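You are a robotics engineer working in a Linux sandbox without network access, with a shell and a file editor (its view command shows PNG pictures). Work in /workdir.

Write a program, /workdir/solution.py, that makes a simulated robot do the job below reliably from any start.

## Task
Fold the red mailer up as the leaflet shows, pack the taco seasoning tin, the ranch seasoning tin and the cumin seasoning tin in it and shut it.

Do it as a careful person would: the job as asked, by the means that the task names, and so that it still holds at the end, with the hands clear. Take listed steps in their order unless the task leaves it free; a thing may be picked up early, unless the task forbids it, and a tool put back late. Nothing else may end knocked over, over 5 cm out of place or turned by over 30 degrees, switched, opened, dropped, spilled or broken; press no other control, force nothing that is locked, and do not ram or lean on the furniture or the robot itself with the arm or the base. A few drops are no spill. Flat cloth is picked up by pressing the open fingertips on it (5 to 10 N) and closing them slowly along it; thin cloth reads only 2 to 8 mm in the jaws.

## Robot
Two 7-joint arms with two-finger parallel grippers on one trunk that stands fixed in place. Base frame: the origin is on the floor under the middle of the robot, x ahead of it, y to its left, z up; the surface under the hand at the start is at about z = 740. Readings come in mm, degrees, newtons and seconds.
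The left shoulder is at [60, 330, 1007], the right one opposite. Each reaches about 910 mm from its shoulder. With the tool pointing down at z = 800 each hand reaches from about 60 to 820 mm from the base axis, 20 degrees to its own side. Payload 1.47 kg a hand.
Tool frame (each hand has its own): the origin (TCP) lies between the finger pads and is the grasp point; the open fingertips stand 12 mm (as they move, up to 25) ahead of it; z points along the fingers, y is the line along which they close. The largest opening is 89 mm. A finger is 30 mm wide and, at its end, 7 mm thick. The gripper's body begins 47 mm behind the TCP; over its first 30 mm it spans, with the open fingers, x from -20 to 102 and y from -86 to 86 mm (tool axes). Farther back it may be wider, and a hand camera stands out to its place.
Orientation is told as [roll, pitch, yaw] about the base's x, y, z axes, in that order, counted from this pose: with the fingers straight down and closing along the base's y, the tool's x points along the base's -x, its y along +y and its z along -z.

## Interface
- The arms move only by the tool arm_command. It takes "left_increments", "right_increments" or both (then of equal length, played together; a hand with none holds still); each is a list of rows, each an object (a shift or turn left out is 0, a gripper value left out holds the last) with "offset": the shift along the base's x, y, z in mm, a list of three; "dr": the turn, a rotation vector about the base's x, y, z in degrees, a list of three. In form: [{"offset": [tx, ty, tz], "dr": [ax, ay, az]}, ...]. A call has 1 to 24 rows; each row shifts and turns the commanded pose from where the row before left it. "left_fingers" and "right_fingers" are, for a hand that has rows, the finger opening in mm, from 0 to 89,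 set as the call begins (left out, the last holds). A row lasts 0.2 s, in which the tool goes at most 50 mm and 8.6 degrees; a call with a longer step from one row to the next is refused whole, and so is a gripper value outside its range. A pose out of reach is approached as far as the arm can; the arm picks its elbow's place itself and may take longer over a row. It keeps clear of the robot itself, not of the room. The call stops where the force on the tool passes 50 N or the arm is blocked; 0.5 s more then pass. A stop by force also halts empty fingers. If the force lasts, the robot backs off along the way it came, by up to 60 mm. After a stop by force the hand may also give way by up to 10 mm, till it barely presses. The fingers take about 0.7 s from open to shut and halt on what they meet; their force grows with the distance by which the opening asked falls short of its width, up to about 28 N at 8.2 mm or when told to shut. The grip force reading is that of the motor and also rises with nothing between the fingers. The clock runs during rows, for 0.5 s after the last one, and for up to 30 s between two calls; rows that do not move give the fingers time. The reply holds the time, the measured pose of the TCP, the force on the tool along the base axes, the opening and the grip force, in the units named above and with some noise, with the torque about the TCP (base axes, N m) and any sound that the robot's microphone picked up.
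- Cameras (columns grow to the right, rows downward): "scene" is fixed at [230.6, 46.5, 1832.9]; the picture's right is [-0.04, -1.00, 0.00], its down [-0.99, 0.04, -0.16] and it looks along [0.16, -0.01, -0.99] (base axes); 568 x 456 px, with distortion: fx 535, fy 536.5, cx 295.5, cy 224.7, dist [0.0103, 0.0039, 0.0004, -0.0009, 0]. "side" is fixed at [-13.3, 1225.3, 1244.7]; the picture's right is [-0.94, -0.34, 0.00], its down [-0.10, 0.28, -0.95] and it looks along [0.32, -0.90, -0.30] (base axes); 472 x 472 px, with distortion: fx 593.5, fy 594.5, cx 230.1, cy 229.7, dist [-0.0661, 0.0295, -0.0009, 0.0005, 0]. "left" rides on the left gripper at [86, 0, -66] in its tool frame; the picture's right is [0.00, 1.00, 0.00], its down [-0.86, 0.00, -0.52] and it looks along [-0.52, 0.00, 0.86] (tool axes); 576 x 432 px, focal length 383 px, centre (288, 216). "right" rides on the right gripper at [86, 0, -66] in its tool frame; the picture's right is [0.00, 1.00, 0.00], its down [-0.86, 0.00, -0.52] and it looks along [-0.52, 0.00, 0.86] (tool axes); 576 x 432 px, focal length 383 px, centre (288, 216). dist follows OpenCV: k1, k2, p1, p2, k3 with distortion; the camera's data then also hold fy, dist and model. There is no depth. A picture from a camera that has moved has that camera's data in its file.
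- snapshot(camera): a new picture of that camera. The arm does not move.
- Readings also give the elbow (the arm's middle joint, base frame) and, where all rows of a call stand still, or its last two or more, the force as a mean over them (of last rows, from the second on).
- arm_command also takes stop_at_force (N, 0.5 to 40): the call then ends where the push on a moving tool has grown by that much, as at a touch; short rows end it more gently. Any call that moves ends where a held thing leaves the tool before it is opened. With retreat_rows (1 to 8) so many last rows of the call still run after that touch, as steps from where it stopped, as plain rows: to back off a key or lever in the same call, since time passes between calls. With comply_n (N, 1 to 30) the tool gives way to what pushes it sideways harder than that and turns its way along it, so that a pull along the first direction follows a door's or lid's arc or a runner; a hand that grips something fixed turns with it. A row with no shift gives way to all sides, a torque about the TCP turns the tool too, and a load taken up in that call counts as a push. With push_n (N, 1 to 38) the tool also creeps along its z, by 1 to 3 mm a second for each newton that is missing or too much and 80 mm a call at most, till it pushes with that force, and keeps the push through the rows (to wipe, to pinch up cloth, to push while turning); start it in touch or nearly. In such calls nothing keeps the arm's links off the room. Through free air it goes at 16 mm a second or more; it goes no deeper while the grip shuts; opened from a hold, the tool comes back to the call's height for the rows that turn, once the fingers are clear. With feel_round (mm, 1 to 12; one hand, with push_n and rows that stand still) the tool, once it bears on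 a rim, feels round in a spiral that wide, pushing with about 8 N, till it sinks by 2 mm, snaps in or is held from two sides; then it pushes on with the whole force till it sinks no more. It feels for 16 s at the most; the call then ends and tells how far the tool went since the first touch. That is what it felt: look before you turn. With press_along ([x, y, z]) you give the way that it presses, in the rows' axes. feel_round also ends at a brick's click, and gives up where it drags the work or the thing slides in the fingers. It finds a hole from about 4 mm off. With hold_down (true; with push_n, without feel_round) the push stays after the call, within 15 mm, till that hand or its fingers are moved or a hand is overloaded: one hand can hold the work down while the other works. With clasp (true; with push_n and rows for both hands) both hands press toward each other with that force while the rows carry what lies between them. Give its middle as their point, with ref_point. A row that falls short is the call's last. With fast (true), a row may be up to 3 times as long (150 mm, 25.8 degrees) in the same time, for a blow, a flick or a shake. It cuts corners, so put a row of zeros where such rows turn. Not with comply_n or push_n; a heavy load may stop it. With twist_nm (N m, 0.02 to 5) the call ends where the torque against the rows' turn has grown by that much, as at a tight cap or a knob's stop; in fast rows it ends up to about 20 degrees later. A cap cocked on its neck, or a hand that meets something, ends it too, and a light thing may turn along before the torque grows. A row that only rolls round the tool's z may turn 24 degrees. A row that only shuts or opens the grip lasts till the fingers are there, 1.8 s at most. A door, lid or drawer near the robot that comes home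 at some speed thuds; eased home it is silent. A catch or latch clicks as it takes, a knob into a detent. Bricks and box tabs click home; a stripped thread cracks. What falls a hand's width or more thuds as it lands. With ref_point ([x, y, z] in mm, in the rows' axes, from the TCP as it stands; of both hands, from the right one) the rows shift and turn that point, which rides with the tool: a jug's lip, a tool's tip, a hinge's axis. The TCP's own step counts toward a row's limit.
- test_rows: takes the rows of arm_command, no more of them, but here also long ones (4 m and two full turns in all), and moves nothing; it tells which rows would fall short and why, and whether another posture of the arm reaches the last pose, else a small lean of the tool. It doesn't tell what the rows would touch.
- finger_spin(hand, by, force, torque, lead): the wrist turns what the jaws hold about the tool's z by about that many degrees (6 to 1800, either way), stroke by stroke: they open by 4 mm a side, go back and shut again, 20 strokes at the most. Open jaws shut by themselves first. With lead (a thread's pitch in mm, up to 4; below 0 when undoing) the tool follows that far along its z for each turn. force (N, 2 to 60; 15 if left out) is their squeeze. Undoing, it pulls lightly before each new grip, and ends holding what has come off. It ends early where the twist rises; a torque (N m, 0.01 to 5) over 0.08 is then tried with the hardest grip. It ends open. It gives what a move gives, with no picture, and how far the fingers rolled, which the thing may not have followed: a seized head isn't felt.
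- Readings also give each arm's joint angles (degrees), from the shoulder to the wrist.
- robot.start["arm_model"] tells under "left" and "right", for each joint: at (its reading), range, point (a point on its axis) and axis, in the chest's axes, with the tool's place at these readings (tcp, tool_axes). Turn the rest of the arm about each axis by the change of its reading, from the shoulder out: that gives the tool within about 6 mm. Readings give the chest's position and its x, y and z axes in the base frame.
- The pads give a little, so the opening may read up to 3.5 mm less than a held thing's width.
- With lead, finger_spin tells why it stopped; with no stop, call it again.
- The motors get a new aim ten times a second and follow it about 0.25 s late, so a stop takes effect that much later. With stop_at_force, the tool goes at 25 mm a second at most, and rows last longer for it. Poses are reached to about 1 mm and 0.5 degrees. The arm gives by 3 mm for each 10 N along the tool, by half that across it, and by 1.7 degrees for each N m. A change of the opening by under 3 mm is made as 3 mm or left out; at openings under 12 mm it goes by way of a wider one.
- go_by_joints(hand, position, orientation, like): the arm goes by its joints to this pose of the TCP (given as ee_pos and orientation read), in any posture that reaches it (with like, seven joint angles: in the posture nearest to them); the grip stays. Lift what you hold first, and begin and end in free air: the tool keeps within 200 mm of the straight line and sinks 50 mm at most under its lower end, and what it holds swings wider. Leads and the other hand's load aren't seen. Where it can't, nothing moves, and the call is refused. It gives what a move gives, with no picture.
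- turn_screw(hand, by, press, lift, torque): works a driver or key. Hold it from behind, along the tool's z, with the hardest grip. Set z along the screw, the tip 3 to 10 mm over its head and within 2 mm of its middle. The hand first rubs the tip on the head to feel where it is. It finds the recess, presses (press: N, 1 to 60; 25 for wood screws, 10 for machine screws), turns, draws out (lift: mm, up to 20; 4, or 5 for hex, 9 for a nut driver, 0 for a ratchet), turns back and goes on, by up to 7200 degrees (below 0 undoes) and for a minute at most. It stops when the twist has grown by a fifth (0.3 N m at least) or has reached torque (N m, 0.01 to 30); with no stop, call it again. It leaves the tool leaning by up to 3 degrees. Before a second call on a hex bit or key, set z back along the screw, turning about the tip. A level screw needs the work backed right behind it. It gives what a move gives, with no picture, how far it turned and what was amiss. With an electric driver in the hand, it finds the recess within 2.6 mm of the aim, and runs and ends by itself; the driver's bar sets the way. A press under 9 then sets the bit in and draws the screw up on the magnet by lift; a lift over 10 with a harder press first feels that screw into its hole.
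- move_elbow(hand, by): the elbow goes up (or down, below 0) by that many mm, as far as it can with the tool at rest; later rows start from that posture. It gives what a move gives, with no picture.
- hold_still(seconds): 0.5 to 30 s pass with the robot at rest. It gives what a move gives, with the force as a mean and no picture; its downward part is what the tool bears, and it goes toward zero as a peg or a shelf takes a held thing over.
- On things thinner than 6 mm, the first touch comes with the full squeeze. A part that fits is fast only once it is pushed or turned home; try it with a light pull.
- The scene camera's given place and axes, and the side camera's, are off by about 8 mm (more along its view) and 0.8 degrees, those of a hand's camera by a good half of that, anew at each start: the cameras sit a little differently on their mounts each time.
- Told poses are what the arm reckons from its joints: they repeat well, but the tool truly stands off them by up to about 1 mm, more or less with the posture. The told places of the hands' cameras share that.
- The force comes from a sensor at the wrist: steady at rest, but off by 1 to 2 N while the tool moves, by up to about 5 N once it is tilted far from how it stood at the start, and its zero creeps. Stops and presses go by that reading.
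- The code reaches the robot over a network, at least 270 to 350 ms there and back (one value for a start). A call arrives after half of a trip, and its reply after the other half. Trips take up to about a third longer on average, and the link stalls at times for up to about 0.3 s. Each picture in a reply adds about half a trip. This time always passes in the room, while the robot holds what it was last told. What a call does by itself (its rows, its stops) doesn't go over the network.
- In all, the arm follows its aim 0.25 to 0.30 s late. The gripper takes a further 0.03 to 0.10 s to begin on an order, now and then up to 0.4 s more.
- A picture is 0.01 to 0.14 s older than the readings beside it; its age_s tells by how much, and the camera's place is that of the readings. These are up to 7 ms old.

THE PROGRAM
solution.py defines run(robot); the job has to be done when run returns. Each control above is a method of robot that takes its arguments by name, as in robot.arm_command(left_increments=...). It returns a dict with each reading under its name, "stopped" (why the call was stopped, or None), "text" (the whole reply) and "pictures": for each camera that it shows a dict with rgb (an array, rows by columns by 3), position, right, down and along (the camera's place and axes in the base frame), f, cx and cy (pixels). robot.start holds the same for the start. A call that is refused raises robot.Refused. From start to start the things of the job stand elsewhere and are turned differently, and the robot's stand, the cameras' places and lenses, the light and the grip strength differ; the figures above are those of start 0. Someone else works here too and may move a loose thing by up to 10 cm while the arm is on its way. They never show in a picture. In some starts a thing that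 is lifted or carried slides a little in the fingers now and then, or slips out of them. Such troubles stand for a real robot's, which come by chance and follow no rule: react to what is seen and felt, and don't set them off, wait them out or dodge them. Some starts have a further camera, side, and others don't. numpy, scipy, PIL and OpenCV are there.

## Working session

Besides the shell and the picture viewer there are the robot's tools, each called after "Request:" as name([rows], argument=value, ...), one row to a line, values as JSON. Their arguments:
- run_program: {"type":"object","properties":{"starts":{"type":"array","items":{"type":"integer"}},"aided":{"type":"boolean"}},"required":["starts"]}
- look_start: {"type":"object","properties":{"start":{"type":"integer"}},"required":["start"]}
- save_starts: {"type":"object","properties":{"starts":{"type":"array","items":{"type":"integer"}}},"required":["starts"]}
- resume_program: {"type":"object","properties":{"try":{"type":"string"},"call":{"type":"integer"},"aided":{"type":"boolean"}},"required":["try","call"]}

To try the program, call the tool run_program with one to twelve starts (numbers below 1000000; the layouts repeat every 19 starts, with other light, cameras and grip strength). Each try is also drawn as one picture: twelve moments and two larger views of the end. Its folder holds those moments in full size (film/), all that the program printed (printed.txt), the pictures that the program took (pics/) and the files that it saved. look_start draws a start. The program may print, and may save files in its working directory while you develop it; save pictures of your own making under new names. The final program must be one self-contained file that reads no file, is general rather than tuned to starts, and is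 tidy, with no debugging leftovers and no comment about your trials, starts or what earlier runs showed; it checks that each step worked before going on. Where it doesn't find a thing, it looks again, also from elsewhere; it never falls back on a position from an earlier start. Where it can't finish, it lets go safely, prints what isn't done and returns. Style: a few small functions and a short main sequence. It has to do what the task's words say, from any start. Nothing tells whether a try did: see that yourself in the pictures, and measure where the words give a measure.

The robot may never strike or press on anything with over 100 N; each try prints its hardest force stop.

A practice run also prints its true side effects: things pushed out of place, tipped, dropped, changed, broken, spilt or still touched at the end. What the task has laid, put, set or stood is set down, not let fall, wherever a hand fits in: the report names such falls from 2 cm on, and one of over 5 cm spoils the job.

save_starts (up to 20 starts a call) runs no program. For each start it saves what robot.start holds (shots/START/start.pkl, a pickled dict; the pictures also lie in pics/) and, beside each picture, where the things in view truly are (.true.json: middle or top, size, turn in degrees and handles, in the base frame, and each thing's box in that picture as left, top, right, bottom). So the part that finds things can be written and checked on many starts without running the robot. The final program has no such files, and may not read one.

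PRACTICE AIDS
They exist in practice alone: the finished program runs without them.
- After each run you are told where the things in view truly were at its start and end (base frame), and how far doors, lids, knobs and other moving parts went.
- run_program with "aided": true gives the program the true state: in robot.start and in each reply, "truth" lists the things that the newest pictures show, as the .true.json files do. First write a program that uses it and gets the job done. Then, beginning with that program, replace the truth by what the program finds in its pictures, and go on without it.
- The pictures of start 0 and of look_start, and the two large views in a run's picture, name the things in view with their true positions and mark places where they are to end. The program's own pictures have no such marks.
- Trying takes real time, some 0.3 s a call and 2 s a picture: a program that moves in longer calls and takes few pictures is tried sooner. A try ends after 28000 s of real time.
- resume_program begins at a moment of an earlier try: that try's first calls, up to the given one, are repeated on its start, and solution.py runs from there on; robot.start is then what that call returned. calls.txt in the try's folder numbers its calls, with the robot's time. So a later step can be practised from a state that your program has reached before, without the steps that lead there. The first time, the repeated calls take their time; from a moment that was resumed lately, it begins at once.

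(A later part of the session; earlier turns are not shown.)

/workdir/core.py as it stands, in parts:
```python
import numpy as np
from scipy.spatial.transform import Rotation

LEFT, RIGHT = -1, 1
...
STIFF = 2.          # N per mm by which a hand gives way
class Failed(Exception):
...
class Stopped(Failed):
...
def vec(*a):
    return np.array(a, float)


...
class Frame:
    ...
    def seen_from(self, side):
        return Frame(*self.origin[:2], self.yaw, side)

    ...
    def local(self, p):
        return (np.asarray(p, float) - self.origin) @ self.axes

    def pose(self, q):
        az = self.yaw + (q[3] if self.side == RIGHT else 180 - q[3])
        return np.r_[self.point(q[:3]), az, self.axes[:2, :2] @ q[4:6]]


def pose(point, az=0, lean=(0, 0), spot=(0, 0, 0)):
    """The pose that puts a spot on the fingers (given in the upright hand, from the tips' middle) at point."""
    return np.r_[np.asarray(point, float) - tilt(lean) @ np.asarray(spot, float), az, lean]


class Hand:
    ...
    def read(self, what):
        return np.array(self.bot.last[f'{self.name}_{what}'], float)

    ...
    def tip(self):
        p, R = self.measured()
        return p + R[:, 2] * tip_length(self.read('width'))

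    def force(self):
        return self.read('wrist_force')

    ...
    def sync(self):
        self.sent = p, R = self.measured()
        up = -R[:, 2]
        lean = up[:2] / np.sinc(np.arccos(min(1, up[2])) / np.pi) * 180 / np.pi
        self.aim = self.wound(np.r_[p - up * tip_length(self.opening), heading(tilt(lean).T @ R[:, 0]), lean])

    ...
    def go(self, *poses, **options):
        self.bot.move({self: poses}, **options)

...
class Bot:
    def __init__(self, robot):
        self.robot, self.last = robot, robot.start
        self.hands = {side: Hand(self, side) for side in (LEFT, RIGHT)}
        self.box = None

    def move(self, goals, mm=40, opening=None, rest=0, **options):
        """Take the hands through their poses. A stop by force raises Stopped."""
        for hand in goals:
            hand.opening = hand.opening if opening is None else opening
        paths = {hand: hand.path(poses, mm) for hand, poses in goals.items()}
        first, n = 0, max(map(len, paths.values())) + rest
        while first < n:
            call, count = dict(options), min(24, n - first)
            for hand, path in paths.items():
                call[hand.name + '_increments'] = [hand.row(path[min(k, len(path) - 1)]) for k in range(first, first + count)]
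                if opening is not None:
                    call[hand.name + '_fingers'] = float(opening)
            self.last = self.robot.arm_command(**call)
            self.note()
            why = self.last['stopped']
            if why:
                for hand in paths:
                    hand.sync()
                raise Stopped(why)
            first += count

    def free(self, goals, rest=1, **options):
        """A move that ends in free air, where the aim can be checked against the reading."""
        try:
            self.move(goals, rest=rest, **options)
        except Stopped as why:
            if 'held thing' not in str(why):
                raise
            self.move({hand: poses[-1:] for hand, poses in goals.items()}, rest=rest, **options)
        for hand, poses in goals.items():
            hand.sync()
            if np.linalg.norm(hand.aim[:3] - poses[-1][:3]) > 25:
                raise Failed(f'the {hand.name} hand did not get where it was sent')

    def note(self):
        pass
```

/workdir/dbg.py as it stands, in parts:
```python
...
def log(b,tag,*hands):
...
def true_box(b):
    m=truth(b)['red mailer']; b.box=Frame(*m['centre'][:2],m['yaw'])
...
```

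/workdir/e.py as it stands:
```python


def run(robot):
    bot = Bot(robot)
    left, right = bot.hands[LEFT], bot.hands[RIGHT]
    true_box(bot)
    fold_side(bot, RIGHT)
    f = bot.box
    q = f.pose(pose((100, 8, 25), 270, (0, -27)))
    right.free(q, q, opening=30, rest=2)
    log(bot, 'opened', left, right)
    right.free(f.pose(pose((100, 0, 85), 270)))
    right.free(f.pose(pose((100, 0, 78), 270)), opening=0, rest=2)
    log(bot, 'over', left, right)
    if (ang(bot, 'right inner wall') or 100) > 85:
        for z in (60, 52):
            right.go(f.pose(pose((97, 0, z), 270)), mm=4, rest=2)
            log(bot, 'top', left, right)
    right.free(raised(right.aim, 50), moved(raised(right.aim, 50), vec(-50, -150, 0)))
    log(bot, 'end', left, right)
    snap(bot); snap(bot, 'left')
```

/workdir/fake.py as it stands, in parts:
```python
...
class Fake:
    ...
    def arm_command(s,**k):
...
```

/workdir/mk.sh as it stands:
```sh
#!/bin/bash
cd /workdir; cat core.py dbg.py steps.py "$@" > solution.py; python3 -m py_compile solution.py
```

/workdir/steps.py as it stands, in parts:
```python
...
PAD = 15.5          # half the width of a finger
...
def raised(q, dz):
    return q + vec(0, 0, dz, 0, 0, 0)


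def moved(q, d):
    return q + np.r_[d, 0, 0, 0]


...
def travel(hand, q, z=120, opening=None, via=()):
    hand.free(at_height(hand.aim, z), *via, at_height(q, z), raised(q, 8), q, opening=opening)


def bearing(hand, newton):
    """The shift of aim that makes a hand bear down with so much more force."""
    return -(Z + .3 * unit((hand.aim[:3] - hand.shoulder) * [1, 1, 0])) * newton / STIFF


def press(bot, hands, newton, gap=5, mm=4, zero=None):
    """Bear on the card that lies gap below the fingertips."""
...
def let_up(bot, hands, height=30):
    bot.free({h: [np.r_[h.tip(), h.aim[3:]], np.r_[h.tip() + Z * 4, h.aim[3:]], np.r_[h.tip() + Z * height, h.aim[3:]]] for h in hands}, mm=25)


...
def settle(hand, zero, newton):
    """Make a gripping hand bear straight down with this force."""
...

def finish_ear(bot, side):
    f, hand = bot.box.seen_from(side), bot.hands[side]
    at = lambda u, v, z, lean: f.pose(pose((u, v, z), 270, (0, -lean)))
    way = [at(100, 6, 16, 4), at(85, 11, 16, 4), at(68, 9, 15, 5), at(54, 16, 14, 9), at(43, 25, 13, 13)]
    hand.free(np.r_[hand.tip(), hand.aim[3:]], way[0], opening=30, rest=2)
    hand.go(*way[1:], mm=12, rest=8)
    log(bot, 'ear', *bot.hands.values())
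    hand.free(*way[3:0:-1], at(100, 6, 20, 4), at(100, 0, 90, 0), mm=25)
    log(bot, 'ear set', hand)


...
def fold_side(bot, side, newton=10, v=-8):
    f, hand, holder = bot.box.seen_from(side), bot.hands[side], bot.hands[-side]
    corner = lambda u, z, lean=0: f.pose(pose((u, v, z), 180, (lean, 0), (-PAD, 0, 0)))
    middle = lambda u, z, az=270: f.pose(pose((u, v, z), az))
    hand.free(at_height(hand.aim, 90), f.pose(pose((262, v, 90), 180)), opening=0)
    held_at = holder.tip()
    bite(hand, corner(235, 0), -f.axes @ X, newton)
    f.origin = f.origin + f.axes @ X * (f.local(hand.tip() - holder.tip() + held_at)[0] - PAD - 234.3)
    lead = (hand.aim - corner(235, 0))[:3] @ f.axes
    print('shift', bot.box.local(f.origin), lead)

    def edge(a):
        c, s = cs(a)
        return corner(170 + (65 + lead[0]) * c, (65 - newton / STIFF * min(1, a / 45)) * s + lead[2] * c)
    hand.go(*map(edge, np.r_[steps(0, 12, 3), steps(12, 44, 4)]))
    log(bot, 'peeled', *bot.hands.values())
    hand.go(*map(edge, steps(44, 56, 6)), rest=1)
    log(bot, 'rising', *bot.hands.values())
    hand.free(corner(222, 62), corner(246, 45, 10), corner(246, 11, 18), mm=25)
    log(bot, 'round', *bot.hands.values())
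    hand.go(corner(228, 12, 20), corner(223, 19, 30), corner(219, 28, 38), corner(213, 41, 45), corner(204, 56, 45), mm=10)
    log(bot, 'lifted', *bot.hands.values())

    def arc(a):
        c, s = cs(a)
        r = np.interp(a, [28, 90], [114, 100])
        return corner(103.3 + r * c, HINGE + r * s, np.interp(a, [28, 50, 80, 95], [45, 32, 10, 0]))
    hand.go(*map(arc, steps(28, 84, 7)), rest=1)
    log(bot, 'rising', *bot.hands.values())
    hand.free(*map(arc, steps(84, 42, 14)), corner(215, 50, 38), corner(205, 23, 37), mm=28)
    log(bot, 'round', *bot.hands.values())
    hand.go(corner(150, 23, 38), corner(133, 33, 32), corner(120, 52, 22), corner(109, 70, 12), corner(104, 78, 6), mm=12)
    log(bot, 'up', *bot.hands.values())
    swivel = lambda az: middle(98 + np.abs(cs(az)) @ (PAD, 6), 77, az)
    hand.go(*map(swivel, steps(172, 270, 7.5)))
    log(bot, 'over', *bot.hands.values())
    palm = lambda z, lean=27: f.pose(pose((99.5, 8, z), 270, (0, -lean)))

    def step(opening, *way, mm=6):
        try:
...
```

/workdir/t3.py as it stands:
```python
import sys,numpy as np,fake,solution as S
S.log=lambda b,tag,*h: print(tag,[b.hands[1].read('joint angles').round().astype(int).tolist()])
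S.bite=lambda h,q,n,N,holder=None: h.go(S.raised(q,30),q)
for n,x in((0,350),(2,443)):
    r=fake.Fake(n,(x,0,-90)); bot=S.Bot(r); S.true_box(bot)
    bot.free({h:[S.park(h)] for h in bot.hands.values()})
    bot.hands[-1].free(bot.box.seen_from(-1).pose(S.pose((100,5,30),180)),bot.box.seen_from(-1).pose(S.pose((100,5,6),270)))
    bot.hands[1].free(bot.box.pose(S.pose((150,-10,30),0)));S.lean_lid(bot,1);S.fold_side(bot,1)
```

```bash
cd /workdir; sed -n '/^def fold_side/,/^def let_go/p' runs/034_start11/solution.py | sed -n '14,60p'; cut -c1-200 runs/035_start11/printed.txt | sed -n '8,30p'
```

```text
    hand.go(corner(190, 68, 25), corner(165, 84, 25), mm=15)
    log(bot, 'rising', *bot.hands.values())
    hand.free(corner(200, 75, 28), corner(245, 55, 35), corner(248, 21, 35), mm=25)
    log(bot, 'round', *bot.hands.values())
    hand.go(corner(222, 22, 37), corner(205, 25, 43), corner(180, 27, 45), corner(154, 30, 45), mm=12)
    log(bot, 'under', *bot.hands.values())
    hand.go(corner(143, 40, 42), corner(131, 49, 34), corner(118, 55, 28), corner(104, 61, 25), mm=15)
    log(bot, 'up', *bot.hands.values())
    end = lambda u, z, lean: f.pose(pose((u, v, z), 180, (lean, 0)))
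    for way in ([corner(103, 76, 24), end(108, 80, 30), end(103, 71, 30)], [end(92, 62, 30)], [end(92, 56, 15), end(95, 54, 0)], [end(95, 54, -15)], [end(95, 54, -30)], [end(95, 48, -30)], [end(95, 48, -30)] * 10, [end(93, 60, -15), end(93, 66, 0), middle(90, 68, 225), middle(88, 70)]):
        hand.go(*way, mm=5, rest=1)
        log(bot, 'crease', *bot.hands.values())
    for opening, way in ((76, [(88, 73), (92, 74), (95, 74), (95, 74)]), (76, [(95, 54)]), (52, [(83, 54), (83, 46), (89, 38)]), (40, [(89, 38), (91, 28), (96, 22)]), (26, [(96, 20), (100, 18)]), (0, [(100, 18)]), (0, [(100, 10)])):
        try:
            hand.go(*[middle(*p) for p in way], opening=opening, mm=8, rest=1 + 2 * (opening == 0))
        except Stopped as why:
            if 'held' not in str(why):
                break
        log(bot, 'roll %.1f' % hand.read('width'), *bot.hands.values())
    snap(bot, hand.name)


def let_go(bot, side):
11 224s under L(-102.8,4.3,3.7)F(-4.1,0.7,15.0) R(164.1,-8.4,18.2)F(1.8,0.0,-1.1) B=92 Lbe=90 Lfe=89 Rbe=91 Rfe=93 Ri=27 Ro=29 Rsum~62@38 box[-3 -1  1]/0/t1
12 226s up L(-102.6,4.3,3.7)F(-5.3,0.2,15.8) R(117.9,-8.5,52.9)F(3.7,0.2,-1.8) B=92 Lbe=90 Lfe=89 Lo=1 Rbe=90 Rfe=93 Ri=26 Ro=87 Rsum~116@75 box[-3 -1  2]/0/t1
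   TEXT left joints allow a turn about the tool's z of=[70.0, -360.0]
13 227s eased L(-102.7,4.3,3.7)F(-3.5,1.5,10.0) R(117.8,-8.5,52.9)F(3.5,-0.1,-1.5) B=92 Lbe=90 Lfe=89 Lo=1 Rbe=90 Rfe=93 Ri=26 Ro=87 Rsum~116@75 box[-3 -1  2]/0/t1
   TEXT left joints allow a turn about the tool's z of=[70.0, -360.0]
14 228s eased L(-103.3,3.2,3.8)F(-2.7,2.2,4.9) R(117.2,-8.9,53.2)F(2.5,-0.7,-1.8) B=92 Lbe=90 Lfe=89 Lo=1 Rbe=90 Rfe=93 Ri=26 Ro=87 Rsum~116@75 box[-3 -2  2]/0/t1
   TEXT left joints allow a turn about the tool's z of=[30.0, -360.0]
15 230s eased L(-103.7,0.7,4.1)F(-3.1,1.2,1.5) R(117.0,-8.6,53.5)F(2.4,-0.7,-1.4) B=92 Lbe=90 Lfe=89 Rbe=90 Rfe=93 Ri=26 Ro=87 Rsum~116@74 box[-4 -4  2]/0/t1
   TEXT left joints allow a turn about the tool's z of=[30.0, -360.0]
16 231s eased L(-104.0,0.5,5.4)F(-2.9,1.2,0.2) R(117.1,-8.4,53.7)F(2.7,-0.6,-1.0) B=92 Lbe=90 Lfe=89 Rbe=90 Rfe=93 Ri=26 Ro=87 Rsum~115@74 box[-4 -4  3]/0/t1
17 234s crease L(-102.3,-0.1,5.3)F(-2.1,0.5,-0.8) R(101.1,-7.9,72.5)F(1.4,0.1,3.6) B=91 Lbe=91 Lfe=91 Rbe=90 Rfe=92 Ri=43 Ro=90 Rsum~145@71 box[-4 -7  1]/-1/t0
18 236s crease L(-104.6,-0.1,4.9)F(-4.6,1.5,-1.9) R(92.1,-5.4,69.0)F(6.9,-3.0,16.0) B=91 Lbe=92 Lfe=92 Rbe=92 Rfe=93 Ri=28 Ro=90 Rsum~173@68 box[-6 -6  1]/-1/t0
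19 238s crease L(-104.6,0.0,5.3)F(-4.7,1.3,-1.4) R(90.9,-4.7,65.6)F(4.9,-3.6,24.3) B=91 Lbe=92 Lfe=92 Rbe=91 Rfe=93 Ri=28 Ro=90 Rsum~211@64 box[-7 -6  1]/-1/t0
20 239s crease L(-104.5,0.0,5.3)F(-4.5,1.2,-1.3) R(91.0,-4.7,64.9)F(4.2,-1.2,22.8) B=91 Lbe=92 Lfe=92 Rbe=90 Rfe=93 Ri=28 Ro=90 Rsum~216@63 box[-6 -6  1]/-1/t0
21 243s crease L(-101.6,-0.2,5.7)F(-0.5,0.3,-0.3) R(86.6,-8.6,69.4)F(0.3,0.5,0.4) Lbe=91 Lfe=91 Lid=-1 Rbe=89 Rfe=92 Ri=30 Ro=83 B~94 Rsum~179@67 box[-3 -8  1]/-1/t0
   TEXT left_mean force=[0.02, 0.07, -0.12] | right_mean force=[0.55, -0.01, -0.31]
22 245s roll 75.6 L(-101.6,-0.2,5.7)F(-0.1,0.1,0.0) R(93.7,-8.1,73.2)F(0.1,0.5,-0.3) B=91 Lbe=90 Lfe=90 Rbe=88 Rfe=92 Ri=28 Ro=51 Rsum~131@57 box[-3 -8  1]/-1/t0
23 247s roll 75.9 L(-102.0,-0.4,5.7)F(-1.1,-0.1,-0.3) R(94.2,-8.1,53.4)F(1.3,0.4,2.0) B=91 Lbe=90 Lfe=90 Rbe=87 Rfe=92 Ri=35 Ro=42 Rsum~161@49 box[-3 -7  1]/-1/t0
24 249s roll 56.0 L(-107.3,1.6,5.5)F(-8.9,2.4,0.7) R(94.5,-5.1,45.1)F(15.2,-1.1,18.1) B=91 Lbe=97 Lfe=96 Rbe=87 Rfe=92 Ri=-18 Ro=36 box[-14  -5   1]/-1/t0
   TEXT stopped in row 5 (right hand): the held thing left the tool; the commanded pose is now the measured one | stopped in row 5 (right hand)=the held thing left the tool; the commanded pose is now 
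25 250s roll 38.1 L(-102.8,0.8,6.2)F(-2.5,1.1,1.9) R(94.6,-8.2,21.1)F(1.2,-0.1,1.5) B=89 Lbe=94 Lfe=95 Rbe=101 Rfe=100 Ri=20 Ro=5 Rsum~167@11 box[-8 -9  1]/-4/t0
26 252s roll 25.5 L(-102.7,0.6,6.5)F(-0.6,0.1,0.8) R(97.3,-7.5,19.8)F(-1.1,0.9,1.1) B=89 Lbe=93 Lfe=94 Rbe=97 Rfe=96 Ri=20 Rsum~163@5 box[-6 -9  0]/-4/t0
   TEXT left_mean force=[-0.15, 1.52, 1.66] | right_mean force=[-1.45, -2.51, 10.45]
```

```bash
cd /workdir
python3 - <<'E'
s=open('core.py').read()
a=s.index("    def move(self, goals"); b=s.index("    def note(self)")
s=s[:a]+'''    def move(self, goals, mm=40, opening=None, rest=0, **options):
        """Take the hands through their poses. A stop by force raises Stopped."""
        for hand in goals:
            hand.opening = hand.opening if opening is None else opening
        paths = {hand: hand.path(poses, mm) for hand, poses in goals.items()}
        first, n = 0, max(map(len, paths.values())) + rest
        while first < n:
            call, count = dict(options), min(24, n - first)
            for hand, path in paths.items():
                call[hand.name + '_increments'] = [hand.row(path[min(k, len(path) - 1)]) for k in range(first, first + count)]
                if opening is not None:
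                    call[hand.name + '_fingers'] = float(opening)
            self.last = self.robot.arm_command(**call)
            self.note()
            why = self.last['stopped']
            if why:
                for hand in paths:
                    hand.sync()
                self.slips += 1
                if 'held thing' not in why or self.slips > 5:
                    self.slips = 0
                    raise Stopped(why)
                row = re.search(r'row (\\d+)', why)
                first += int(row[1]) - 1 if row else 0
                return self.move({hand: path[min(first, len(path) - 1):] for hand, path in paths.items()}, mm, opening, rest, **options)
            first += count
        self.slips = 0

    def free(self, goals, rest=1, **options):
        """A move that ends in free air, where the aim can be checked against the reading."""
        self.move(goals, rest=rest, **options)
        for hand, poses in goals.items():
            hand.sync()
            if np.linalg.norm(hand.aim[:3] - poses[-1][:3]) > 25:
                raise Failed(f'the {hand.name} hand did not get where it was sent')

'''+s[b:]
s=s.replace("import numpy as np\n","import re\n\nimport numpy as np\n",1).replace("        self.box = None\n","        self.box, self.slips = None, 0\n")
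open('core.py','w').write(s)

s=open('steps.py').read()
a=s.index("    hand.go(corner(150, 23, 38), corner(133"); b=s.index("def let_go")
s=s[:a]+'''    follow()
    hand.go(corner(150, 23, 38), corner(133, 33, 32), corner(120, 52, 25), corner(110, 70, 25), corner(103, 76.5, 25), mm=12)
    log(bot, 'up', *bot.hands.values())
    end = lambda u, z, lean: f.pose(pose((u, v, z), 180, (lean, 0)))
    for way in ([corner(88, 76, 28)], [end(94, 63, 30)], [end(97, 69, 15), end(94, 70, 0), middle(90, 70, 225), middle(88, 70)]):
        follow()
        hand.go(*way, mm=5, rest=1)
        follow()
        log(bot, 'crease %.1f' % ((f.local(hand.tip()) - (103.3, 0, 64.6)) @ vec(.5, 0, .866)), *bot.hands.values())
    palm = lambda z, lean=27: f.pose(pose((99.5, 8, z), 270, (0, -lean)))

    def step(opening, *way, mm=8):
        try:
            hand.go(*way, opening=opening, mm=mm, rest=1 + 2 * (opening < 12))
        except Stopped as why:
            pass
        log(bot, 'roll %.1f' % hand.read('width'), *bot.hands.values())

    def bear(newton):
        for _ in range(5):
            miss = newton - (hand.force() - zero)[2]
            if miss < 3:
                break
            step(hand.opening, moved(hand.aim, bearing(hand, min(miss, 12)) * ([1, 1, 1] if miss < newton - 3 else [0, 0, 1])))
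    zero = hand.force()
    for opening, way in ((76, [(88, 73), (92, 74), (95, 74), (95, 74), (95, 54)]), (52, [(83, 54), (83, 46), (89, 38)]), (40, [(89, 38), (91, 28), (94, 24)]), (26, [(94, 24), (97, 24)]), (0, [(100, 24)])):
        step(opening, *[middle(*p) for p in way])
    follow()
    step(0, palm(22))
    step(0, palm(12))
    bear(20)
    step(15, hand.aim)
    bear(32)
    holder.go(holder.aim, opening=30, rest=3)
    log(bot, 'holder open', *bot.hands.values())
    step(15, moved(hand.aim, bearing(hand, -22)))
    step(0, hand.aim)
    bear(22)
    step(15, hand.aim)
    bear(34)


'''+s[b:]
s=s.replace("""    print('shift', bot.box.local(f.origin), lead)
""","""    print('shift', bot.box.local(f.origin), lead)
    anchor = f.origin - held_at

    def follow():
        f.origin = f.origin + (holder.tip() + anchor - f.origin) * [1, 1, 0]
""")
s=s.replace("""    f.origin = f.origin + f.axes @ X * (f.local(hand.tip() - holder.tip() + held_at)[0] - PAD - 234.3)
""","""    f.origin = f.origin + f.axes @ X * (f.local(hand.tip())[0] - PAD - 234.3)
    held_at = holder.tip()
""")
open('steps.py','w').write(s)
E
sed -n '/^def fold_side/,/^    def arc/p' steps.py; ./mk.sh e.py; python3 t3.py | grep -v "^roll" | tail -8
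```

```text
def fold_side(bot, side, newton=10, v=-8):
    f, hand, holder = bot.box.seen_from(side), bot.hands[side], bot.hands[-side]
    corner = lambda u, z, lean=0: f.pose(pose((u, v, z), 180, (lean, 0), (-PAD, 0, 0)))
    middle = lambda u, z, az=270: f.pose(pose((u, v, z), az))
    hand.free(at_height(hand.aim, 90), f.pose(pose((262, v, 90), 180)), opening=0)
    held_at = holder.tip()
    bite(hand, corner(235, 0), -f.axes @ X, newton)
    f.origin = f.origin + f.axes @ X * (f.local(hand.tip())[0] - PAD - 234.3)
    held_at = holder.tip()
    lead = (hand.aim - corner(235, 0))[:3] @ f.axes
    print('shift', bot.box.local(f.origin), lead)
    anchor = f.origin - held_at

    def follow():
        f.origin = f.origin + (holder.tip() + anchor - f.origin) * [1, 1, 0]

    def edge(a):
        c, s = cs(a)
        return corner(170 + (65 + lead[0]) * c, (65 - newton / STIFF * min(1, a / 45)) * s + lead[2] * c)
    hand.go(*map(edge, np.r_[steps(0, 12, 3), steps(12, 44, 4)]))
    log(bot, 'peeled', *bot.hands.values())
    hand.go(*map(edge, steps(44, 56, 6)), rest=1)
    log(bot, 'rising', *bot.hands.values())
    hand.free(corner(222, 62), corner(246, 45, 10), corner(246, 11, 18), mm=25)
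    log(bot, 'round', *bot.hands.values())
    hand.go(corner(228, 12, 20), corner(223, 19, 30), corner(219, 28, 38), corner(213, 41, 45), corner(204, 56, 45), mm=10)
    log(bot, 'lifted', *bot.hands.values())

    def arc(a):
rising [[22, -2, 3, 138, 10, 41, -72]]
round [[0, 12, 0, 143, 60, 44, -142]]
up [[20, 2, 1, 143, 44, 34, -106]]
crease 2.8 [[22, 3, 0, 142, 50, 34, -110]]
crease -6.0 [[22, 5, 0, 142, 55, 34, -114]]
crease -3.0 [[32, 7, 0, 132, 0, 40, -147]]
   TEXT right near limit row 2 [ 439. -100.  785.] [  36.   10.   -7.  145.  -49.   11. -103.]
holder open [[29, 24, 0, 136, -106, 13, -47]]
```

Request:
resume_program(try="030_start11", call=69, aided=true)

```text
start 11: the program ran to its end; ended at 277 s after 39 calls; force stops 0; side effects: kit box is still touched; kit box left back ear is still touched; kit box left side is still touched; picture: runs/041_start11/film.png
truly, at the start (base frame, mm): red mailer middle [448.0, 17.0, 741.0], turned -97.0 degrees; taco seasoning tin middle [744.0, 251.0, 757.0], turned -36.0 degrees; red mailer inside top [452.0, 16.0, 743.0], turned -97.0 degrees; ranch seasoning tin middle [614.0, 229.0, 757.0], turned -119.0 degrees; cumin seasoning tin middle [521.0, -308.0, 757.0], turned 75.0 degrees; red mailer right wall top middle [427.0, -152.0, 741.0], turned to 0.0 degrees (shut 90.0, open 0.0); red mailer right inner wall middle [423.0, -186.0, 741.0], turned to 0.0 degrees (shut 90.0, open 0.0); red mailer right outer wall middle [431.0, -117.0, 741.0], turned to 0.0 degrees (shut 90.0, open 0.0); red mailer right back ear middle [523.0, -121.0, 741.0], turned to 0.0 degrees (shut 90.0, open 0.0); red mailer right front ear middle [341.0, -99.0, 741.0], turned to -0.0 degrees (shut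 90.0, open 0.0); red mailer right lid wing middle [618.0, -120.0, 741.0], turned to 0.0 degrees (shut 90.0, open 0.0); red mailer back wall middle [540.0, 6.0, 741.0], turned to -0.0 degrees (shut 90.0, open 0.0); red mailer front wall middle [355.0, 28.0, 741.0], turned to 0.0 degrees (shut 90.0, open 0.0); red mailer lid middle [631.0, -5.0, 741.0], turned to -0.0 degrees (shut 90.0, open 0.0); red mailer left outer wall middle [464.0, 151.0, 741.0], turned to 0.0 degrees (shut 90.0, open 0.0); red mailer left back ear middle [554.0, 132.0, 741.0], turned to 0.0 degrees (shut 90.0, open 0.0)
truly, at the end (base frame, mm): red mailer middle [441.0, 2.0, 741.0], turned -91.0 degrees; taco seasoning tin middle [744.0, 251.0, 757.0], turned -36.0 degrees; red mailer inside top [445.0, 2.0, 743.0], turned -91.0 degrees; ranch seasoning tin middle [614.0, 229.0, 757.0], turned -119.0 degrees; cumin seasoning tin middle [521.0, -308.0, 757.0], turned 75.0 degrees; red mailer left back ear middle [480.0, 107.0, 774.0], turned to 79.4 degrees (shut 90.0, open 0.0); red mailer left outer wall middle [443.0, 137.0, 741.0], turned to 0.0 degrees (shut 90.0, open 0.0); red mailer left front ear middle [391.0, 104.0, 781.0], turned to 86.2 degrees (shut 90.0, open 0.0); red mailer left wall top middle [443.0, 172.0, 741.0], turned to -0.1 degrees (shut 90.0, open 0.0); red mailer left inner wall middle [444.0, 206.0, 742.0], turned to 0.2 degrees (shut 90.0, open 0.0); red mailer back wall middle [506.0, 1.0, 773.0], turned to 83.8 degrees (shut 90.0, open 0.0); red mailer left lid wing middle [519.0, 117.0, 865.0], turned to 0.1 degrees (shut 90.0, open 0.0); red mailer front wall middle [365.0, 3.0, 769.0], turned to 62.2 degrees (shut 90.0, open 0.0); red mailer right wall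 top middle [440.0, -143.0, 792.0], turned to 39.0 degrees (shut 90.0, open 0.0); red mailer lid middle [517.0, 1.0, 864.0], turned to -1.2 degrees (shut 90.0, open 0.0); red mailer right inner wall middle [440.0, -115.0, 807.0], turned to 69.8 degrees (shut 90.0, open 0.0)
truly, parts that move: red mailer right wall top turns from 90 (shut) to 0 (open) degrees: 0 at the start, 0 to 39 on the way, 39 at the end; red mailer right inner wall turns from 90 (shut) to 0 (open) degrees: 0 at the start, 0 to 126.2 on the way, 69.8 at the end; red mailer right outer wall turns from 90 (shut) to 0 (open) degrees: 0 at the start, -0.1 to 90.7 on the way, 48.4 at the end; red mailer right back ear turns from 90 (shut) to 0 (open) degrees: 0 at the start, 0 to 97.8 on the way, 81.9 at the end; red mailer right front ear turns from 90 (shut) to 0 (open) degrees: -0 at the start, -0 to 98.6 on the way, 82.7 at the end; red mailer right lid wing turns from 90 (shut) to 0 (open) degrees: 0 at the start, 0 to 0 on the way, 0 at the end; red mailer back wall turns from 90 (shut) to 0 (open) degrees: -0 at the start, -0 to 92.2 on the way, 83.8 at the end; red mailer front wall turns from 90 (shut) to 0 (open) degrees: 0 at the start, 0 to 92.1 on the way, 62.2 at the end
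 Lfe=90 Rbe=90 Rfe=90 Ri=120 Ro=90 B~91 Rsum~270@68 box[-3  2  0]/1/t0 rq[83, 15, -54, 146, -62, 3, -84]
24 253s roll 15.0 L(-101.9,5.4,4.0)F(-2.7,1.7,14.9) R(96.7,5.4,16.3)F(0.6,-4.4,14.0) F=91 Lbe=90 Lfe=90 Rbe=90 Rfe=90 Ri=111 Ro=90 B~91 Rsum~265@67 box[-2  2  0]/1/t0 rq[81, 16, -51, 146, -61, 1, -85]
25 254s roll 15.0 L(-101.9,5.5,4.0)F(-2.9,1.8,15.4) R(96.1,5.4,15.8)F(0.4,-3.3,24.0) F=91 Lbe=90 Lfe=90 Rbe=90 Rfe=90 Ri=109 Ro=90 B~91 Rsum~265@67 box[-2  2  0]/1/t0 rq[79, 16, -50, 146, -60, 1, -86]
26 256s roll 15.0 L(-102.0,5.5,4.0)F(-2.9,1.7,15.0) R(95.9,5.3,15.3)F(-0.0,0.1,31.5) F=91 Lbe=90 Lfe=90 Rbe=90 Rfe=90 Ri=108 Ro=90 B~91 Rsum~265@67 box[-2  2  0]/1/t0 rq[78, 16, -49, 146, -61, 1, -85]
27 257s roll 15.0 L(-102.0,5.5,4.0)F(-2.6,1.9,14.8) R(96.0,5.5,15.0)F(1.1,-1.6,35.2) F=91 Lbe=90 Lfe=90 Rbe=90 Rfe=90 Ri=106 Ro=90 B~91 Rsum~265@67 box[-2  2  0]/1/t0 rq[77, 16, -48, 146, -62, 1, -85]
28 260s holder open L(-100.4,4.7,3.3)F(-0.9,3.5,13.7) R(96.4,5.0,14.2)F(1.7,1.3,39.5) F=91 Lbe=80 Lfe=86 Rbe=90 Rfe=90 Ri=104 Ro=90 B~91 Rsum~265@67 box[-2  2  0]/1/t0 rq[73, 15, -45, 146, -65, 1, -82]
29 261s roll 16.1 L(-100.4,4.7,3.3)F(-1.0,3.2,14.0) R(96.6,5.2,15.0)F(0.4,-1.9,18.6) F=91 Lbe=80 Lfe=86 Rbe=90 Rfe=90 Ri=104 Ro=90 B~91 Rsum~265@67 box[-2  2  0]/1/t0 rq[75, 16, -46, 146, -64, 2, -84]
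30 263s roll 9.4 L(-100.4,4.3,3.2)F(-1.2,2.2,14.9) R(98.1,5.3,15.1)F(0.2,-2.3,26.3) B=91 Lbe=80 Lfe=86 Rbe=90 Rfe=90 Ri=110 Ro=90 Rsum~270@67 box[-2  2  1]/1/t0 rq[74, 15, -45, 146, -62, 4, -85]
31 266s roll 15.0 L(-99.9,3.8,3.2)F(-0.1,2.1,14.2) R(97.6,4.4,15.5)F(3.8,-5.2,20.2) F=83 Lbe=80 Lfe=86 Rbe=90 Rfe=90 Ri=110 Ro=90 B~90 Rsum~269@67 rq[76, 15, -47, 146, -66, 2, -82]
32 267s roll 15.0 L(-100.0,3.8,3.2)F(-0.1,2.4,14.2) R(97.5,4.3,14.9)F(1.5,-2.4,32.5) B=89 F=83 Lbe=80 Lfe=86 Rbe=90 Rfe=90 Ri=110 Ro=90 Rsum~269@67 rq[74, 15, -46, 146, -65, 2, -82]
33 268s roll 15.0 L(-100.0,3.8,3.2)F(-0.2,2.3,14.3) R(97.5,4.2,14.6)F(1.3,-2.3,37.0) B=88 F=83 Lbe=80 Lfe=86 Rbe=90 Rfe=90 Ri=110 Ro=90 Rsum~269@67 rq[73, 15, -45, 146, -66, 2, -82]
34 270s opened L(-99.9,3.8,3.2)F(-0.3,1.4,15.0) R(99.8,7.6,25.1)F(-1.0,-0.1,-0.5) B=88 Lbe=80 Lfe=86 Rbe=90 Rfe=89 Ri=108 Ro=89 Rsum~257@68 rq[77, 13, -48, 146, -67, 5, -81]
36 273s over L(-99.7,3.7,3.2)F(-0.0,1.4,14.7) R(100.4,-0.0,78.0)F(0.2,0.0,-0.3) B=84 Lbe=79 Lfe=86 Rbe=82 Rfe=83 Ri=70 Ro=48 Rsum~157@55
37 276s end L(-99.7,3.7,3.2)F(-0.1,1.7,15.0) R(251.2,-47.5,127.3)F(0.4,0.5,-0.3) B=84 F=62 Lbe=79 Lfe=86 Lid=-1 Rfe=83 Ri=70 Rsum~157@55
```

```bash
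cd /workdir; cut -c1-200 $(ls -d runs/* | tail -1)/printed.txt | sed -n '3,30p'
```

```text
shift [-1.72059532e+00  4.13898011e-15  0.00000000e+00] [-5.17553975  0.59692022  0.44202519]
7 215s peeled L(-102.3,4.4,3.7)F(-3.7,0.7,15.8) R(230.4,-10.0,42.8)F(8.5,-1.3,5.1) B=92 F=92 Lbe=89 Lfe=89 Rfe=93 Ri=30 Rsum~44@3 box[-2 -1  0]/0/t0
8 216s rising L(-102.3,4.4,3.7)F(-3.6,0.9,15.2) R(219.0,-9.8,51.8)F(6.3,-2.0,6.7) B=92 F=92 Lbe=89 Lfe=89 Rfe=93 Ri=48 Rsum~59@3 box[-2 -1  0]/0/t0
9 218s round L(-102.2,4.4,3.7)F(-3.3,0.5,15.9) R(258.5,-8.1,6.3)F(-0.3,0.1,-0.2) B=92 F=92 Lbe=89 Lfe=89 Lid=-1 Ri=20 Rsum~20@1 box[-2 -1  0]/0/t0
10 221s lifted L(-102.1,4.4,3.7)F(-3.4,0.8,15.3) R(214.0,-8.5,45.6)F(0.6,0.4,-0.7) B=92 F=92 Lbe=89 Lfe=89 Rfe=93 Ri=31 Ro=12 Rsum~49@18 box[-2 -1  1]/0/t0
11 224s rising L(-102.0,4.4,3.7)F(-3.1,0.7,15.6) R(127.5,-8.2,101.3)F(1.0,0.9,1.4) B=92 Lbe=89 Lfe=89 Rbe=92 Rfe=93 Ri=52 Ro=57 Rsum~122@61 box[-2 -1  0]/0/t0
12 227s round L(-101.8,4.4,3.7)F(-2.8,0.5,15.4) R(215.7,-8.5,13.7)F(-0.4,0.2,-0.4) B=92 F=92 Lbe=89 Lfe=89 Rfe=93 Ri=25 Ro=25 Rsum~52@31 box[-2 -1  0]/0/t0
13 230s up L(-103.6,4.7,3.6)F(-6.3,0.4,16.4) R(115.4,-8.1,70.2)F(2.2,0.4,-0.9) B=92 Lbe=91 Lfe=91 Lo=1 Rbe=90 Rfe=92 Ri=14 Ro=87 Rsum~102@73 box[-5 -2  1]/-1/t0
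14 232s crease 8.1 L(-104.2,4.8,3.6)F(-7.2,0.1,16.7) R(106.5,-6.2,69.5)F(13.4,-1.5,2.9) B=92 Lbe=91 Lfe=91 Rbe=92 Rfe=93 Ri=26 Ro=90 Rsum~130@73 box[-6 -1  1]/0/t0
15 234s crease 3.2 L(-104.2,4.9,3.5)F(-7.6,0.2,16.9) R(98.6,-4.8,68.3)F(14.8,-1.8,10.1) B=92 Lbe=91 Lfe=91 Rbe=98 Rfe=99 Ri=28 Ro=91 Rsum~152@70 box[-6  0  0]/0/t0
16 238s crease -0.6 L(-103.3,4.8,3.8)F(-5.3,-0.4,16.8) R(83.7,-7.0,73.1)F(-0.1,1.7,3.5) B=92 Lbe=92 Lfe=92 Lid=-4 Rbe=90 Rfe=93 Ri=45 Ro=90 Rsum~173@70 box[-5 -2  0]/-1/t0
17 240s roll 77.3 L(-103.2,4.8,3.9)F(-5.2,0.0,16.6) R(90.3,-7.4,56.1)F(-0.5,-0.5,3.1) B=92 Lbe=92 Lfe=92 Rbe=90 Rfe=93 Ri=67 Ro=90 Rsum~199@70 box[-5 -2  0]/-1/t0
18 242s roll 52.5 L(-102.3,4.8,4.3)F(-4.1,0.4,16.4) R(84.3,-7.4,39.3)F(-1.1,1.3,1.9) B=91 F=92 Lbe=92 Lfe=92 Rbe=90 Rfe=93 Ri=90 Ro=90 Rsum~221@70 box[-5 -2  0]/-1/t0
19 244s roll 39.5 L(-101.8,4.8,4.3)F(-3.1,0.3,16.2) R(90.1,-7.8,24.1)F(-1.2,0.7,1.4) F=92 Lbe=92 Lfe=92 Rbe=90 Rfe=93 Ri=112 Ro=90 B~91 Rsum~244@70 box[-4 -3  0]/-1/t0
20 245s roll 25.9 L(-101.7,4.7,4.1)F(-2.7,0.6,15.9) R(92.8,-7.7,24.2)F(-2.2,-0.5,-0.6) B=91 Lbe=92 Lfe=92 Rbe=90 Rfe=93 Ri=122 Ro=90 Rsum~253@70 box[-4 -3  0]/-2/t0
21 247s roll 10.8 L(-101.3,4.6,4.1)F(-2.4,0.1,16.7) R(96.2,-6.4,24.0)F(-0.8,3.1,0.5) B=91 Lbe=91 Lfe=91 Rbe=90 Rfe=90 Ri=126 Ro=91 Rsum~268@69 box[-3 -2  0]/-1/t0
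22 249s roll 9.1 L(-102.1,5.5,4.1)F(-2.7,2.3,14.5) R(97.8,3.0,23.5)F(1.0,-6.4,8.4) F=91 Lbe=90 Lfe=90 Rbe=90 Rfe=90 Ri=121 Ro=90 B~91 Rsum~270@68 box[-3  2  0]/1/t0 rq[81, 14, -51, 147, -60, 4, -88]
23 251s roll 9.1 L(-102.3,5.5,4.0)F(-3.1,2.6,14.7) R(97.6,4.1,21.9)F(7.8,-14.7,31.9) F=91 Lbe=90 Lfe=90 Rbe=90 Rfe=90 Ri=120 Ro=90 B~91 Rsum~270@68 box[-3  2  0]/1/t0 rq[83, 15, -54, 146, -62, 3, -84]
24 253s roll 15.0 L(-101.9,5.4,4.0)F(-2.7,1.7,14.9) R(96.7,5.4,16.3)F(0.6,-4.4,14.0) F=91 Lbe=90 Lfe=90 Rbe=90 Rfe=90 Ri=111 Ro=90 B~91 Rsum~265@67 box[-2  2  0]/1/t0 rq[81, 16, -51, 146, -61, 1, -85]
25 254s roll 15.0 L(-101.9,5.5,4.0)F(-2.9,1.8,15.4) R(96.1,5.4,15.8)F(0.4,-3.3,24.0) F=91 Lbe=90 Lfe=90 Rbe=90 Rfe=90 Ri=109 Ro=90 B~91 Rsum~265@67 box[-2  2  0]/1/t0 rq[79, 16, -50, 146, -60, 1, -86]
26 256s roll 15.0 L(-102.0,5.5,4.0)F(-2.9,1.7,15.0) R(95.9,5.3,15.3)F(-0.0,0.1,31.5) F=91 Lbe=90 Lfe=90 Rbe=90 Rfe=90 Ri=108 Ro=90 B~91 Rsum~265@67 box[-2  2  0]/1/t0 rq[78, 16, -49, 146, -61, 1, -85]
27 257s roll 15.0 L(-102.0,5.5,4.0)F(-2.6,1.9,14.8) R(96.0,5.5,15.0)F(1.1,-1.6,35.2) F=91 Lbe=90 Lfe=90 Rbe=90 Rfe=90 Ri=106 Ro=90 B~91 Rsum~265@67 box[-2  2  0]/1/t0 rq[77, 16, -48, 146, -62, 1, -85]
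28 260s holder open L(-100.4,4.7,3.3)F(-0.9,3.5,13.7) R(96.4,5.0,14.2)F(1.7,1.3,39.5) F=91 Lbe=80 Lfe=86 Rbe=90 Rfe=90 Ri=104 Ro=90 B~91 Rsum~265@67 box[-2  2  0]/1/t0 rq[73, 15, -45, 146, -65, 1, -82
29 261s roll 16.1 L(-100.4,4.7,3.3)F(-1.0,3.2,14.0) R(96.6,5.2,15.0)F(0.4,-1.9,18.6) F=91 Lbe=80 Lfe=86 Rbe=90 Rfe=90 Ri=104 Ro=90 B~91 Rsum~265@67 box[-2  2  0]/1/t0 rq[75, 16, -46, 146, -64, 2, -84]
30 263s roll 9.4 L(-100.4,4.3,3.2)F(-1.2,2.2,14.9) R(98.1,5.3,15.1)F(0.2,-2.3,26.3) B=91 Lbe=80 Lfe=86 Rbe=90 Rfe=90 Ri=110 Ro=90 Rsum~270@67 box[-2  2  1]/1/t0 rq[74, 15, -45, 146, -62, 4, -85]
31 266s roll 15.0 L(-99.9,3.8,3.2)F(-0.1,2.1,14.2) R(97.6,4.4,15.5)F(3.8,-5.2,20.2) F=83 Lbe=80 Lfe=86 Rbe=90 Rfe=90 Ri=110 Ro=90 B~90 Rsum~269@67 rq[76, 15, -47, 146, -66, 2, -82]
32 267s roll 15.0 L(-100.0,3.8,3.2)F(-0.1,2.4,14.2) R(97.5,4.3,14.9)F(1.5,-2.4,32.5) B=89 F=83 Lbe=80 Lfe=86 Rbe=90 Rfe=90 Ri=110 Ro=90 Rsum~269@67 rq[74, 15, -46, 146, -65, 2, -82]
33 268s roll 15.0 L(-100.0,3.8,3.2)F(-0.2,2.3,14.3) R(97.5,4.2,14.6)F(1.3,-2.3,37.0) B=88 F=83 Lbe=80 Lfe=86 Rbe=90 Rfe=90 Ri=110 Ro=90 Rsum~269@67 rq[73, 15, -45, 146, -66, 2, -82]
```

```bash
cd /workdir
python3 - <<'E'
s=open('steps.py').read()
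s=s.replace("def finish_ear(","""def ease_walls(bot, side, zero, rise=2.3):
    f, hand, helper = bot.box.seen_from(side), bot.hands[side], bot.hands[-side]
    travel(helper, bot.box.seen_from(-side).pose(pose((3, 0, 9), 0, (5, 0))), z=90, opening=0)
    press(bot, [helper], 26)
    settle(hand, zero, 2)
    low = hand.tip()[2]
    for _ in range(5):
        miss = low + rise - hand.tip()[2]
        if miss < .3:
            break
        hand.go(raised(hand.aim, miss + max(0, (hand.force() - zero)[2] + 3) / STIFF), mm=2, rest=1)
        log(bot, 'eased', *bot.hands.values())
    hand.go(raised(hand.aim, ((hand.force() - zero)[2] - 5) / STIFF), mm=3, rest=1)
    let_up(bot, [helper], 90)
    log(bot, 'eased', *bot.hands.values())


def finish_ear(""")
a=s.index("    follow()\n    step(0, palm(22))"); b=s.index("def let_go")
s=s[:a]+'''    follow()
    step(15, palm(22), palm(14))
    bear(18)
    step(0, hand.aim)
    step(15, hand.aim)
    bear(32)
    step(0, hand.aim)
    step(15, hand.aim)


'''+s[b:]
s=s.replace("for way in ([corner(88, 76, 28)], [end(94, 63, 30)], [end(97, 69, 15), end(94, 70, 0), middle(90, 70, 225), middle(88, 70)]):","for way in ([corner(88, 76, 28), end(91, 61, 30)], [end(97, 68, 15), end(94, 70, 0), middle(90, 70, 225), middle(88, 70)]):")
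open('steps.py','w').write(s)
s=open('e.py').read()
s=s.replace("    fold_side(bot, RIGHT)\n","    ease_walls(bot, LEFT, vec(0, 0, 0))\n    true_box(bot)\n    right.free(bot.box.pose(pose((200, -10, 115), 0)), bot.box.pose(pose((230, -10, 115), 180)))\n    fold_side(bot, RIGHT)\n")
open('e.py','w').write(s)
E
./mk.sh e.py; python3 t3.py | grep -v "^roll" | tail -3
```

```text
crease -3.0 [[32, 7, 0, 132, 0, 40, -147]]
   TEXT right near limit row 2 [ 438. -100.  786.] [  36.   10.   -7.  145.  -49.   12. -104.]
   TEXT right near limit row 0 [ 440. -100.  770.] [ 32.  13.  -3. 142. -85.  12. -69.]
```

Request:
resume_program(try="030_start11", call=69, aided=true)

```text
start 11: the program ran to its end; ended at 305 s after 47 calls; force stops 1, the hardest at 57 N; side effects: kit box left front ear is still touched; kit box left back ear is still touched; picture: runs/042_start11/film.png
truly, at the start (base frame, mm): red mailer middle [448.0, 17.0, 741.0], turned -97.0 degrees; taco seasoning tin middle [744.0, 251.0, 757.0], turned -36.0 degrees; red mailer inside top [452.0, 16.0, 743.0], turned -97.0 degrees; ranch seasoning tin middle [614.0, 229.0, 757.0], turned -119.0 degrees; cumin seasoning tin middle [521.0, -308.0, 757.0], turned 75.0 degrees; red mailer right wall top middle [427.0, -152.0, 741.0], turned to 0.0 degrees (shut 90.0, open 0.0); red mailer right inner wall middle [423.0, -186.0, 741.0], turned to 0.0 degrees (shut 90.0, open 0.0); red mailer right outer wall middle [431.0, -117.0, 741.0], turned to 0.0 degrees (shut 90.0, open 0.0); red mailer right back ear middle [523.0, -121.0, 741.0], turned to 0.0 degrees (shut 90.0, open 0.0); red mailer right front ear middle [341.0, -99.0, 741.0], turned to -0.0 degrees (shut 90.0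, open 0.0); red mailer right lid wing middle [618.0, -120.0, 741.0], turned to 0.0 degrees (shut 90.0, open 0.0); red mailer back wall middle [540.0, 6.0, 741.0], turned to -0.0 degrees (shut 90.0, open 0.0); red mailer front wall middle [355.0, 28.0, 741.0], turned to 0.0 degrees (shut 90.0, open 0.0); red mailer lid middle [631.0, -5.0, 741.0], turned to -0.0 degrees (shut 90.0, open 0.0); red mailer left outer wall middle [464.0, 151.0, 741.0], turned to 0.0 degrees (shut 90.0, open 0.0); red mailer left back ear middle [554.0, 132.0, 741.0], turned to 0.0 degrees (shut 90.0, open 0.0)
truly, at the end (base frame, mm): red mailer middle [441.0, 7.0, 742.0], turned -89.0 degrees; taco seasoning tin middle [744.0, 251.0, 757.0], turned -36.0 degrees; red mailer inside top [445.0, 7.0, 743.0], turned -89.0 degrees; ranch seasoning tin middle [614.0, 229.0, 757.0], turned -119.0 degrees; cumin seasoning tin middle [521.0, -308.0, 757.0], turned 75.0 degrees; red mailer left back ear middle [474.0, 108.0, 772.0], turned to 88.6 degrees (shut 90.0, open 0.0); red mailer left front ear middle [405.0, 107.0, 772.0], turned to 88.4 degrees (shut 90.0, open 0.0); red mailer left outer wall middle [439.0, 142.0, 742.0], turned to 0.1 degrees (shut 90.0, open 0.0); red mailer left wall top middle [439.0, 177.0, 742.0], turned to 0.9 degrees (shut 90.0, open 0.0); red mailer left inner wall middle [439.0, 211.0, 743.0], turned to 0.9 degrees (shut 90.0, open 0.0); red mailer left lid wing middle [502.0, 123.0, 865.0], turned to 0.1 degrees (shut 90.0, open 0.0); red mailer back wall middle [502.0, 8.0, 773.0], turned to 89.8 degrees (shut 90.0, open 0.0); red mailer front wall middle [379.0, 6.0, 773.0], turned to 88.7 degrees (shut 90.0, open 0.0); red mailer lid middle [503.0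, 8.0, 864.0], turned to -0.5 degrees (shut 90.0, open 0.0); red mailer right wall top middle [442.0, -134.0, 794.0], turned to 54.2 degrees (shut 90.0, open 0.0); red mailer right inner wall middle [442.0, -103.0, 804.0], turned to 61.6 degrees (shut 90.0, open 0.0)
truly, parts that move: red mailer right wall top turns from 90 (shut) to 0 (open) degrees: 0 at the start, 0 to 54.2 on the way, 54.2 at the end; red mailer right inner wall turns from 90 (shut) to 0 (open) degrees: 0 at the start, 0 to 110.3 on the way, 61.6 at the end; red mailer right outer wall turns from 90 (shut) to 0 (open) degrees: 0 at the start, 0 to 90.5 on the way, 51.6 at the end; red mailer right back ear turns from 90 (shut) to 0 (open) degrees: 0 at the start, 0 to 92.5 on the way, 86.9 at the end; red mailer right front ear turns from 90 (shut) to 0 (open) degrees: -0 at the start, -0 to 93.2 on the way, 89.1 at the end; red mailer right lid wing turns from 90 (shut) to 0 (open) degrees: 0 at the start, -0.7 to 0 on the way, -0.7 at the end; red mailer back wall turns from 90 (shut) to 0 (open) degrees: -0 at the start, -0 to 92.2 on the way, 89.8 at the end; red mailer front wall turns from 90 (shut) to 0 (open) degrees: 0 at the start, 0 to 92.1 on the way, 88.7 at the end
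3) R(80.3,10.2,65.2)F(2.7,1.4,2.5) B=89 F=89 Lbe=99 Lfe=100 Rbe=89 Rfe=92 Ri=39 Ro=78 Rsum~184@67 box[-18  -5   0]/-4/t0
32 267s roll 42.7 L(-109.9,6.5,5.2)F(-6.2,0.3,4.7) R(86.0,5.4,45.2)F(4.4,12.7,31.7) B=89 F=89 Lbe=99 Lfe=100 Rbe=90 Rfe=92 Ri=62 Ro=90 Rsum~250@64 box[-20  -7   0]/-5/t0
33 268s roll 42.7 L(-109.6,6.3,5.2)F(-5.6,-1.2,6.0) R(85.9,4.4,44.6)F(-0.8,12.0,30.3) B=89 F=89 Lbe=100 Lfe=101 Rbe=90 Rfe=91 Ri=61 Ro=90 Rsum~249@63 box[-20  -7   0]/-5/t0
34 270s roll 57.0 L(-107.1,6.4,5.2)F(-2.4,0.8,2.7) R(82.0,7.8,24.0)F(1.5,3.3,17.9) B=89 F=89 Lbe=98 Lfe=101 Rbe=90 Rfe=91 Ri=61 Ro=90 Rsum~250@63 box[-18 -13   0]/-9/t0 rq[81, 17, -49, 146, -47, 1, -98]
35 272s roll 57.0 L(-107.2,6.4,5.1)F(-2.7,0.5,4.3) R(81.6,7.9,23.5)F(1.8,1.8,24.9) B=89 F=89 Lbe=98 Lfe=100 Rbe=90 Rfe=91 Ri=61 Ro=90 Rsum~250@63 box[-18 -13   0]/-9/t0 rq[81, 17, -49, 146, -47, 1, -98]
36 278s roll 57.0 L(-107.2,6.5,5.1)F(-2.7,0.5,4.5) R(81.8,7.7,23.2)F(2.7,1.1,26.2) B=89 F=89 Lbe=98 Lfe=100 Rbe=90 Rfe=91 Ri=63 Ro=90 Rsum~251@64 box[-18 -13   0]/-9/t0 rq[81, 17, -49, 146, -47, 2, -98]
37 281s roll 49.3 L(-107.5,6.6,5.0)F(-2.8,2.2,2.6) R(85.6,7.6,23.0)F(7.1,-0.5,31.1) B=89 F=89 Lbe=98 Lfe=101 Rbe=92 Rfe=92 Ri=94 Ro=90 Rsum~259@66 box[-18 -13   0]/-9/t0 rq[80, 16, -48, 146, -47, 3, -98]
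38 283s roll 48.6 L(-107.4,6.6,5.0)F(-3.3,1.0,5.6) R(85.4,7.5,22.7)F(7.0,0.4,37.0) B=89 F=89 Lbe=98 Lfe=101 Rbe=92 Rfe=93 Ri=94 Ro=90 Rsum~259@66 box[-18 -13   0]/-9/t0 rq[80, 16, -48, 146, -47, 3, -98]
39 289s roll 48.6 L(-107.4,6.5,5.0)F(-3.1,0.2,5.1) R(85.3,7.3,22.4)F(7.7,-0.0,39.0) B=89 F=89 Lbe=99 Lfe=101 Rbe=92 Rfe=93 Ri=94 Ro=90 Rsum~259@66 box[-18 -13   0]/-9/t0 rq[79, 16, -47, 146, -47, 3, -98]
40 295s roll 48.6 L(-107.4,6.5,5.0)F(-3.2,-0.1,5.3) R(85.2,7.2,22.4)F(6.8,1.3,36.8) B=89 F=89 Lbe=99 Lfe=101 Rbe=92 Rfe=93 Ri=94 Ro=90 Rsum~259@66 box[-18 -13   0]/-9/t0 rq[79, 16, -47, 146, -47, 3, -98]
41 297s opened L(-103.4,5.5,5.2)F(3.2,-0.9,3.9) R(97.6,4.4,23.3)F(-2.9,1.1,0.7) B=89 Lbe=96 Lfe=98 Rbe=90 Rfe=90 Ri=110 Ro=90 Rsum~270@67 box[-12 -15   0]/-9/t0 rq[83, 15, -52, 147, -50, 4, -96]
   TEXT stopped in row 5 (right hand): the held thing left the tool; the commanded pose is now the measured one
44 301s over L(-106.4,5.9,3.8)F(-0.0,-0.3,1.7) R(100.0,0.1,77.1)F(-0.1,0.4,-0.2) B=90 Lbe=89 Lfe=88 Rbe=87 Rfe=89 Ri=62 Ro=52 Rsum~167@57 box[-5  0  1]/1/t0
45 304s end L(-106.3,5.9,3.9)F(0.1,0.2,0.2) R(250.1,-50.0,127.8)F(-0.1,0.4,-0.1) B=90 F=89 Lbe=89 Lfe=88 Ri=62 Ro=52 Rsum~167@57 box[-5  0  1]/1/t0
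```

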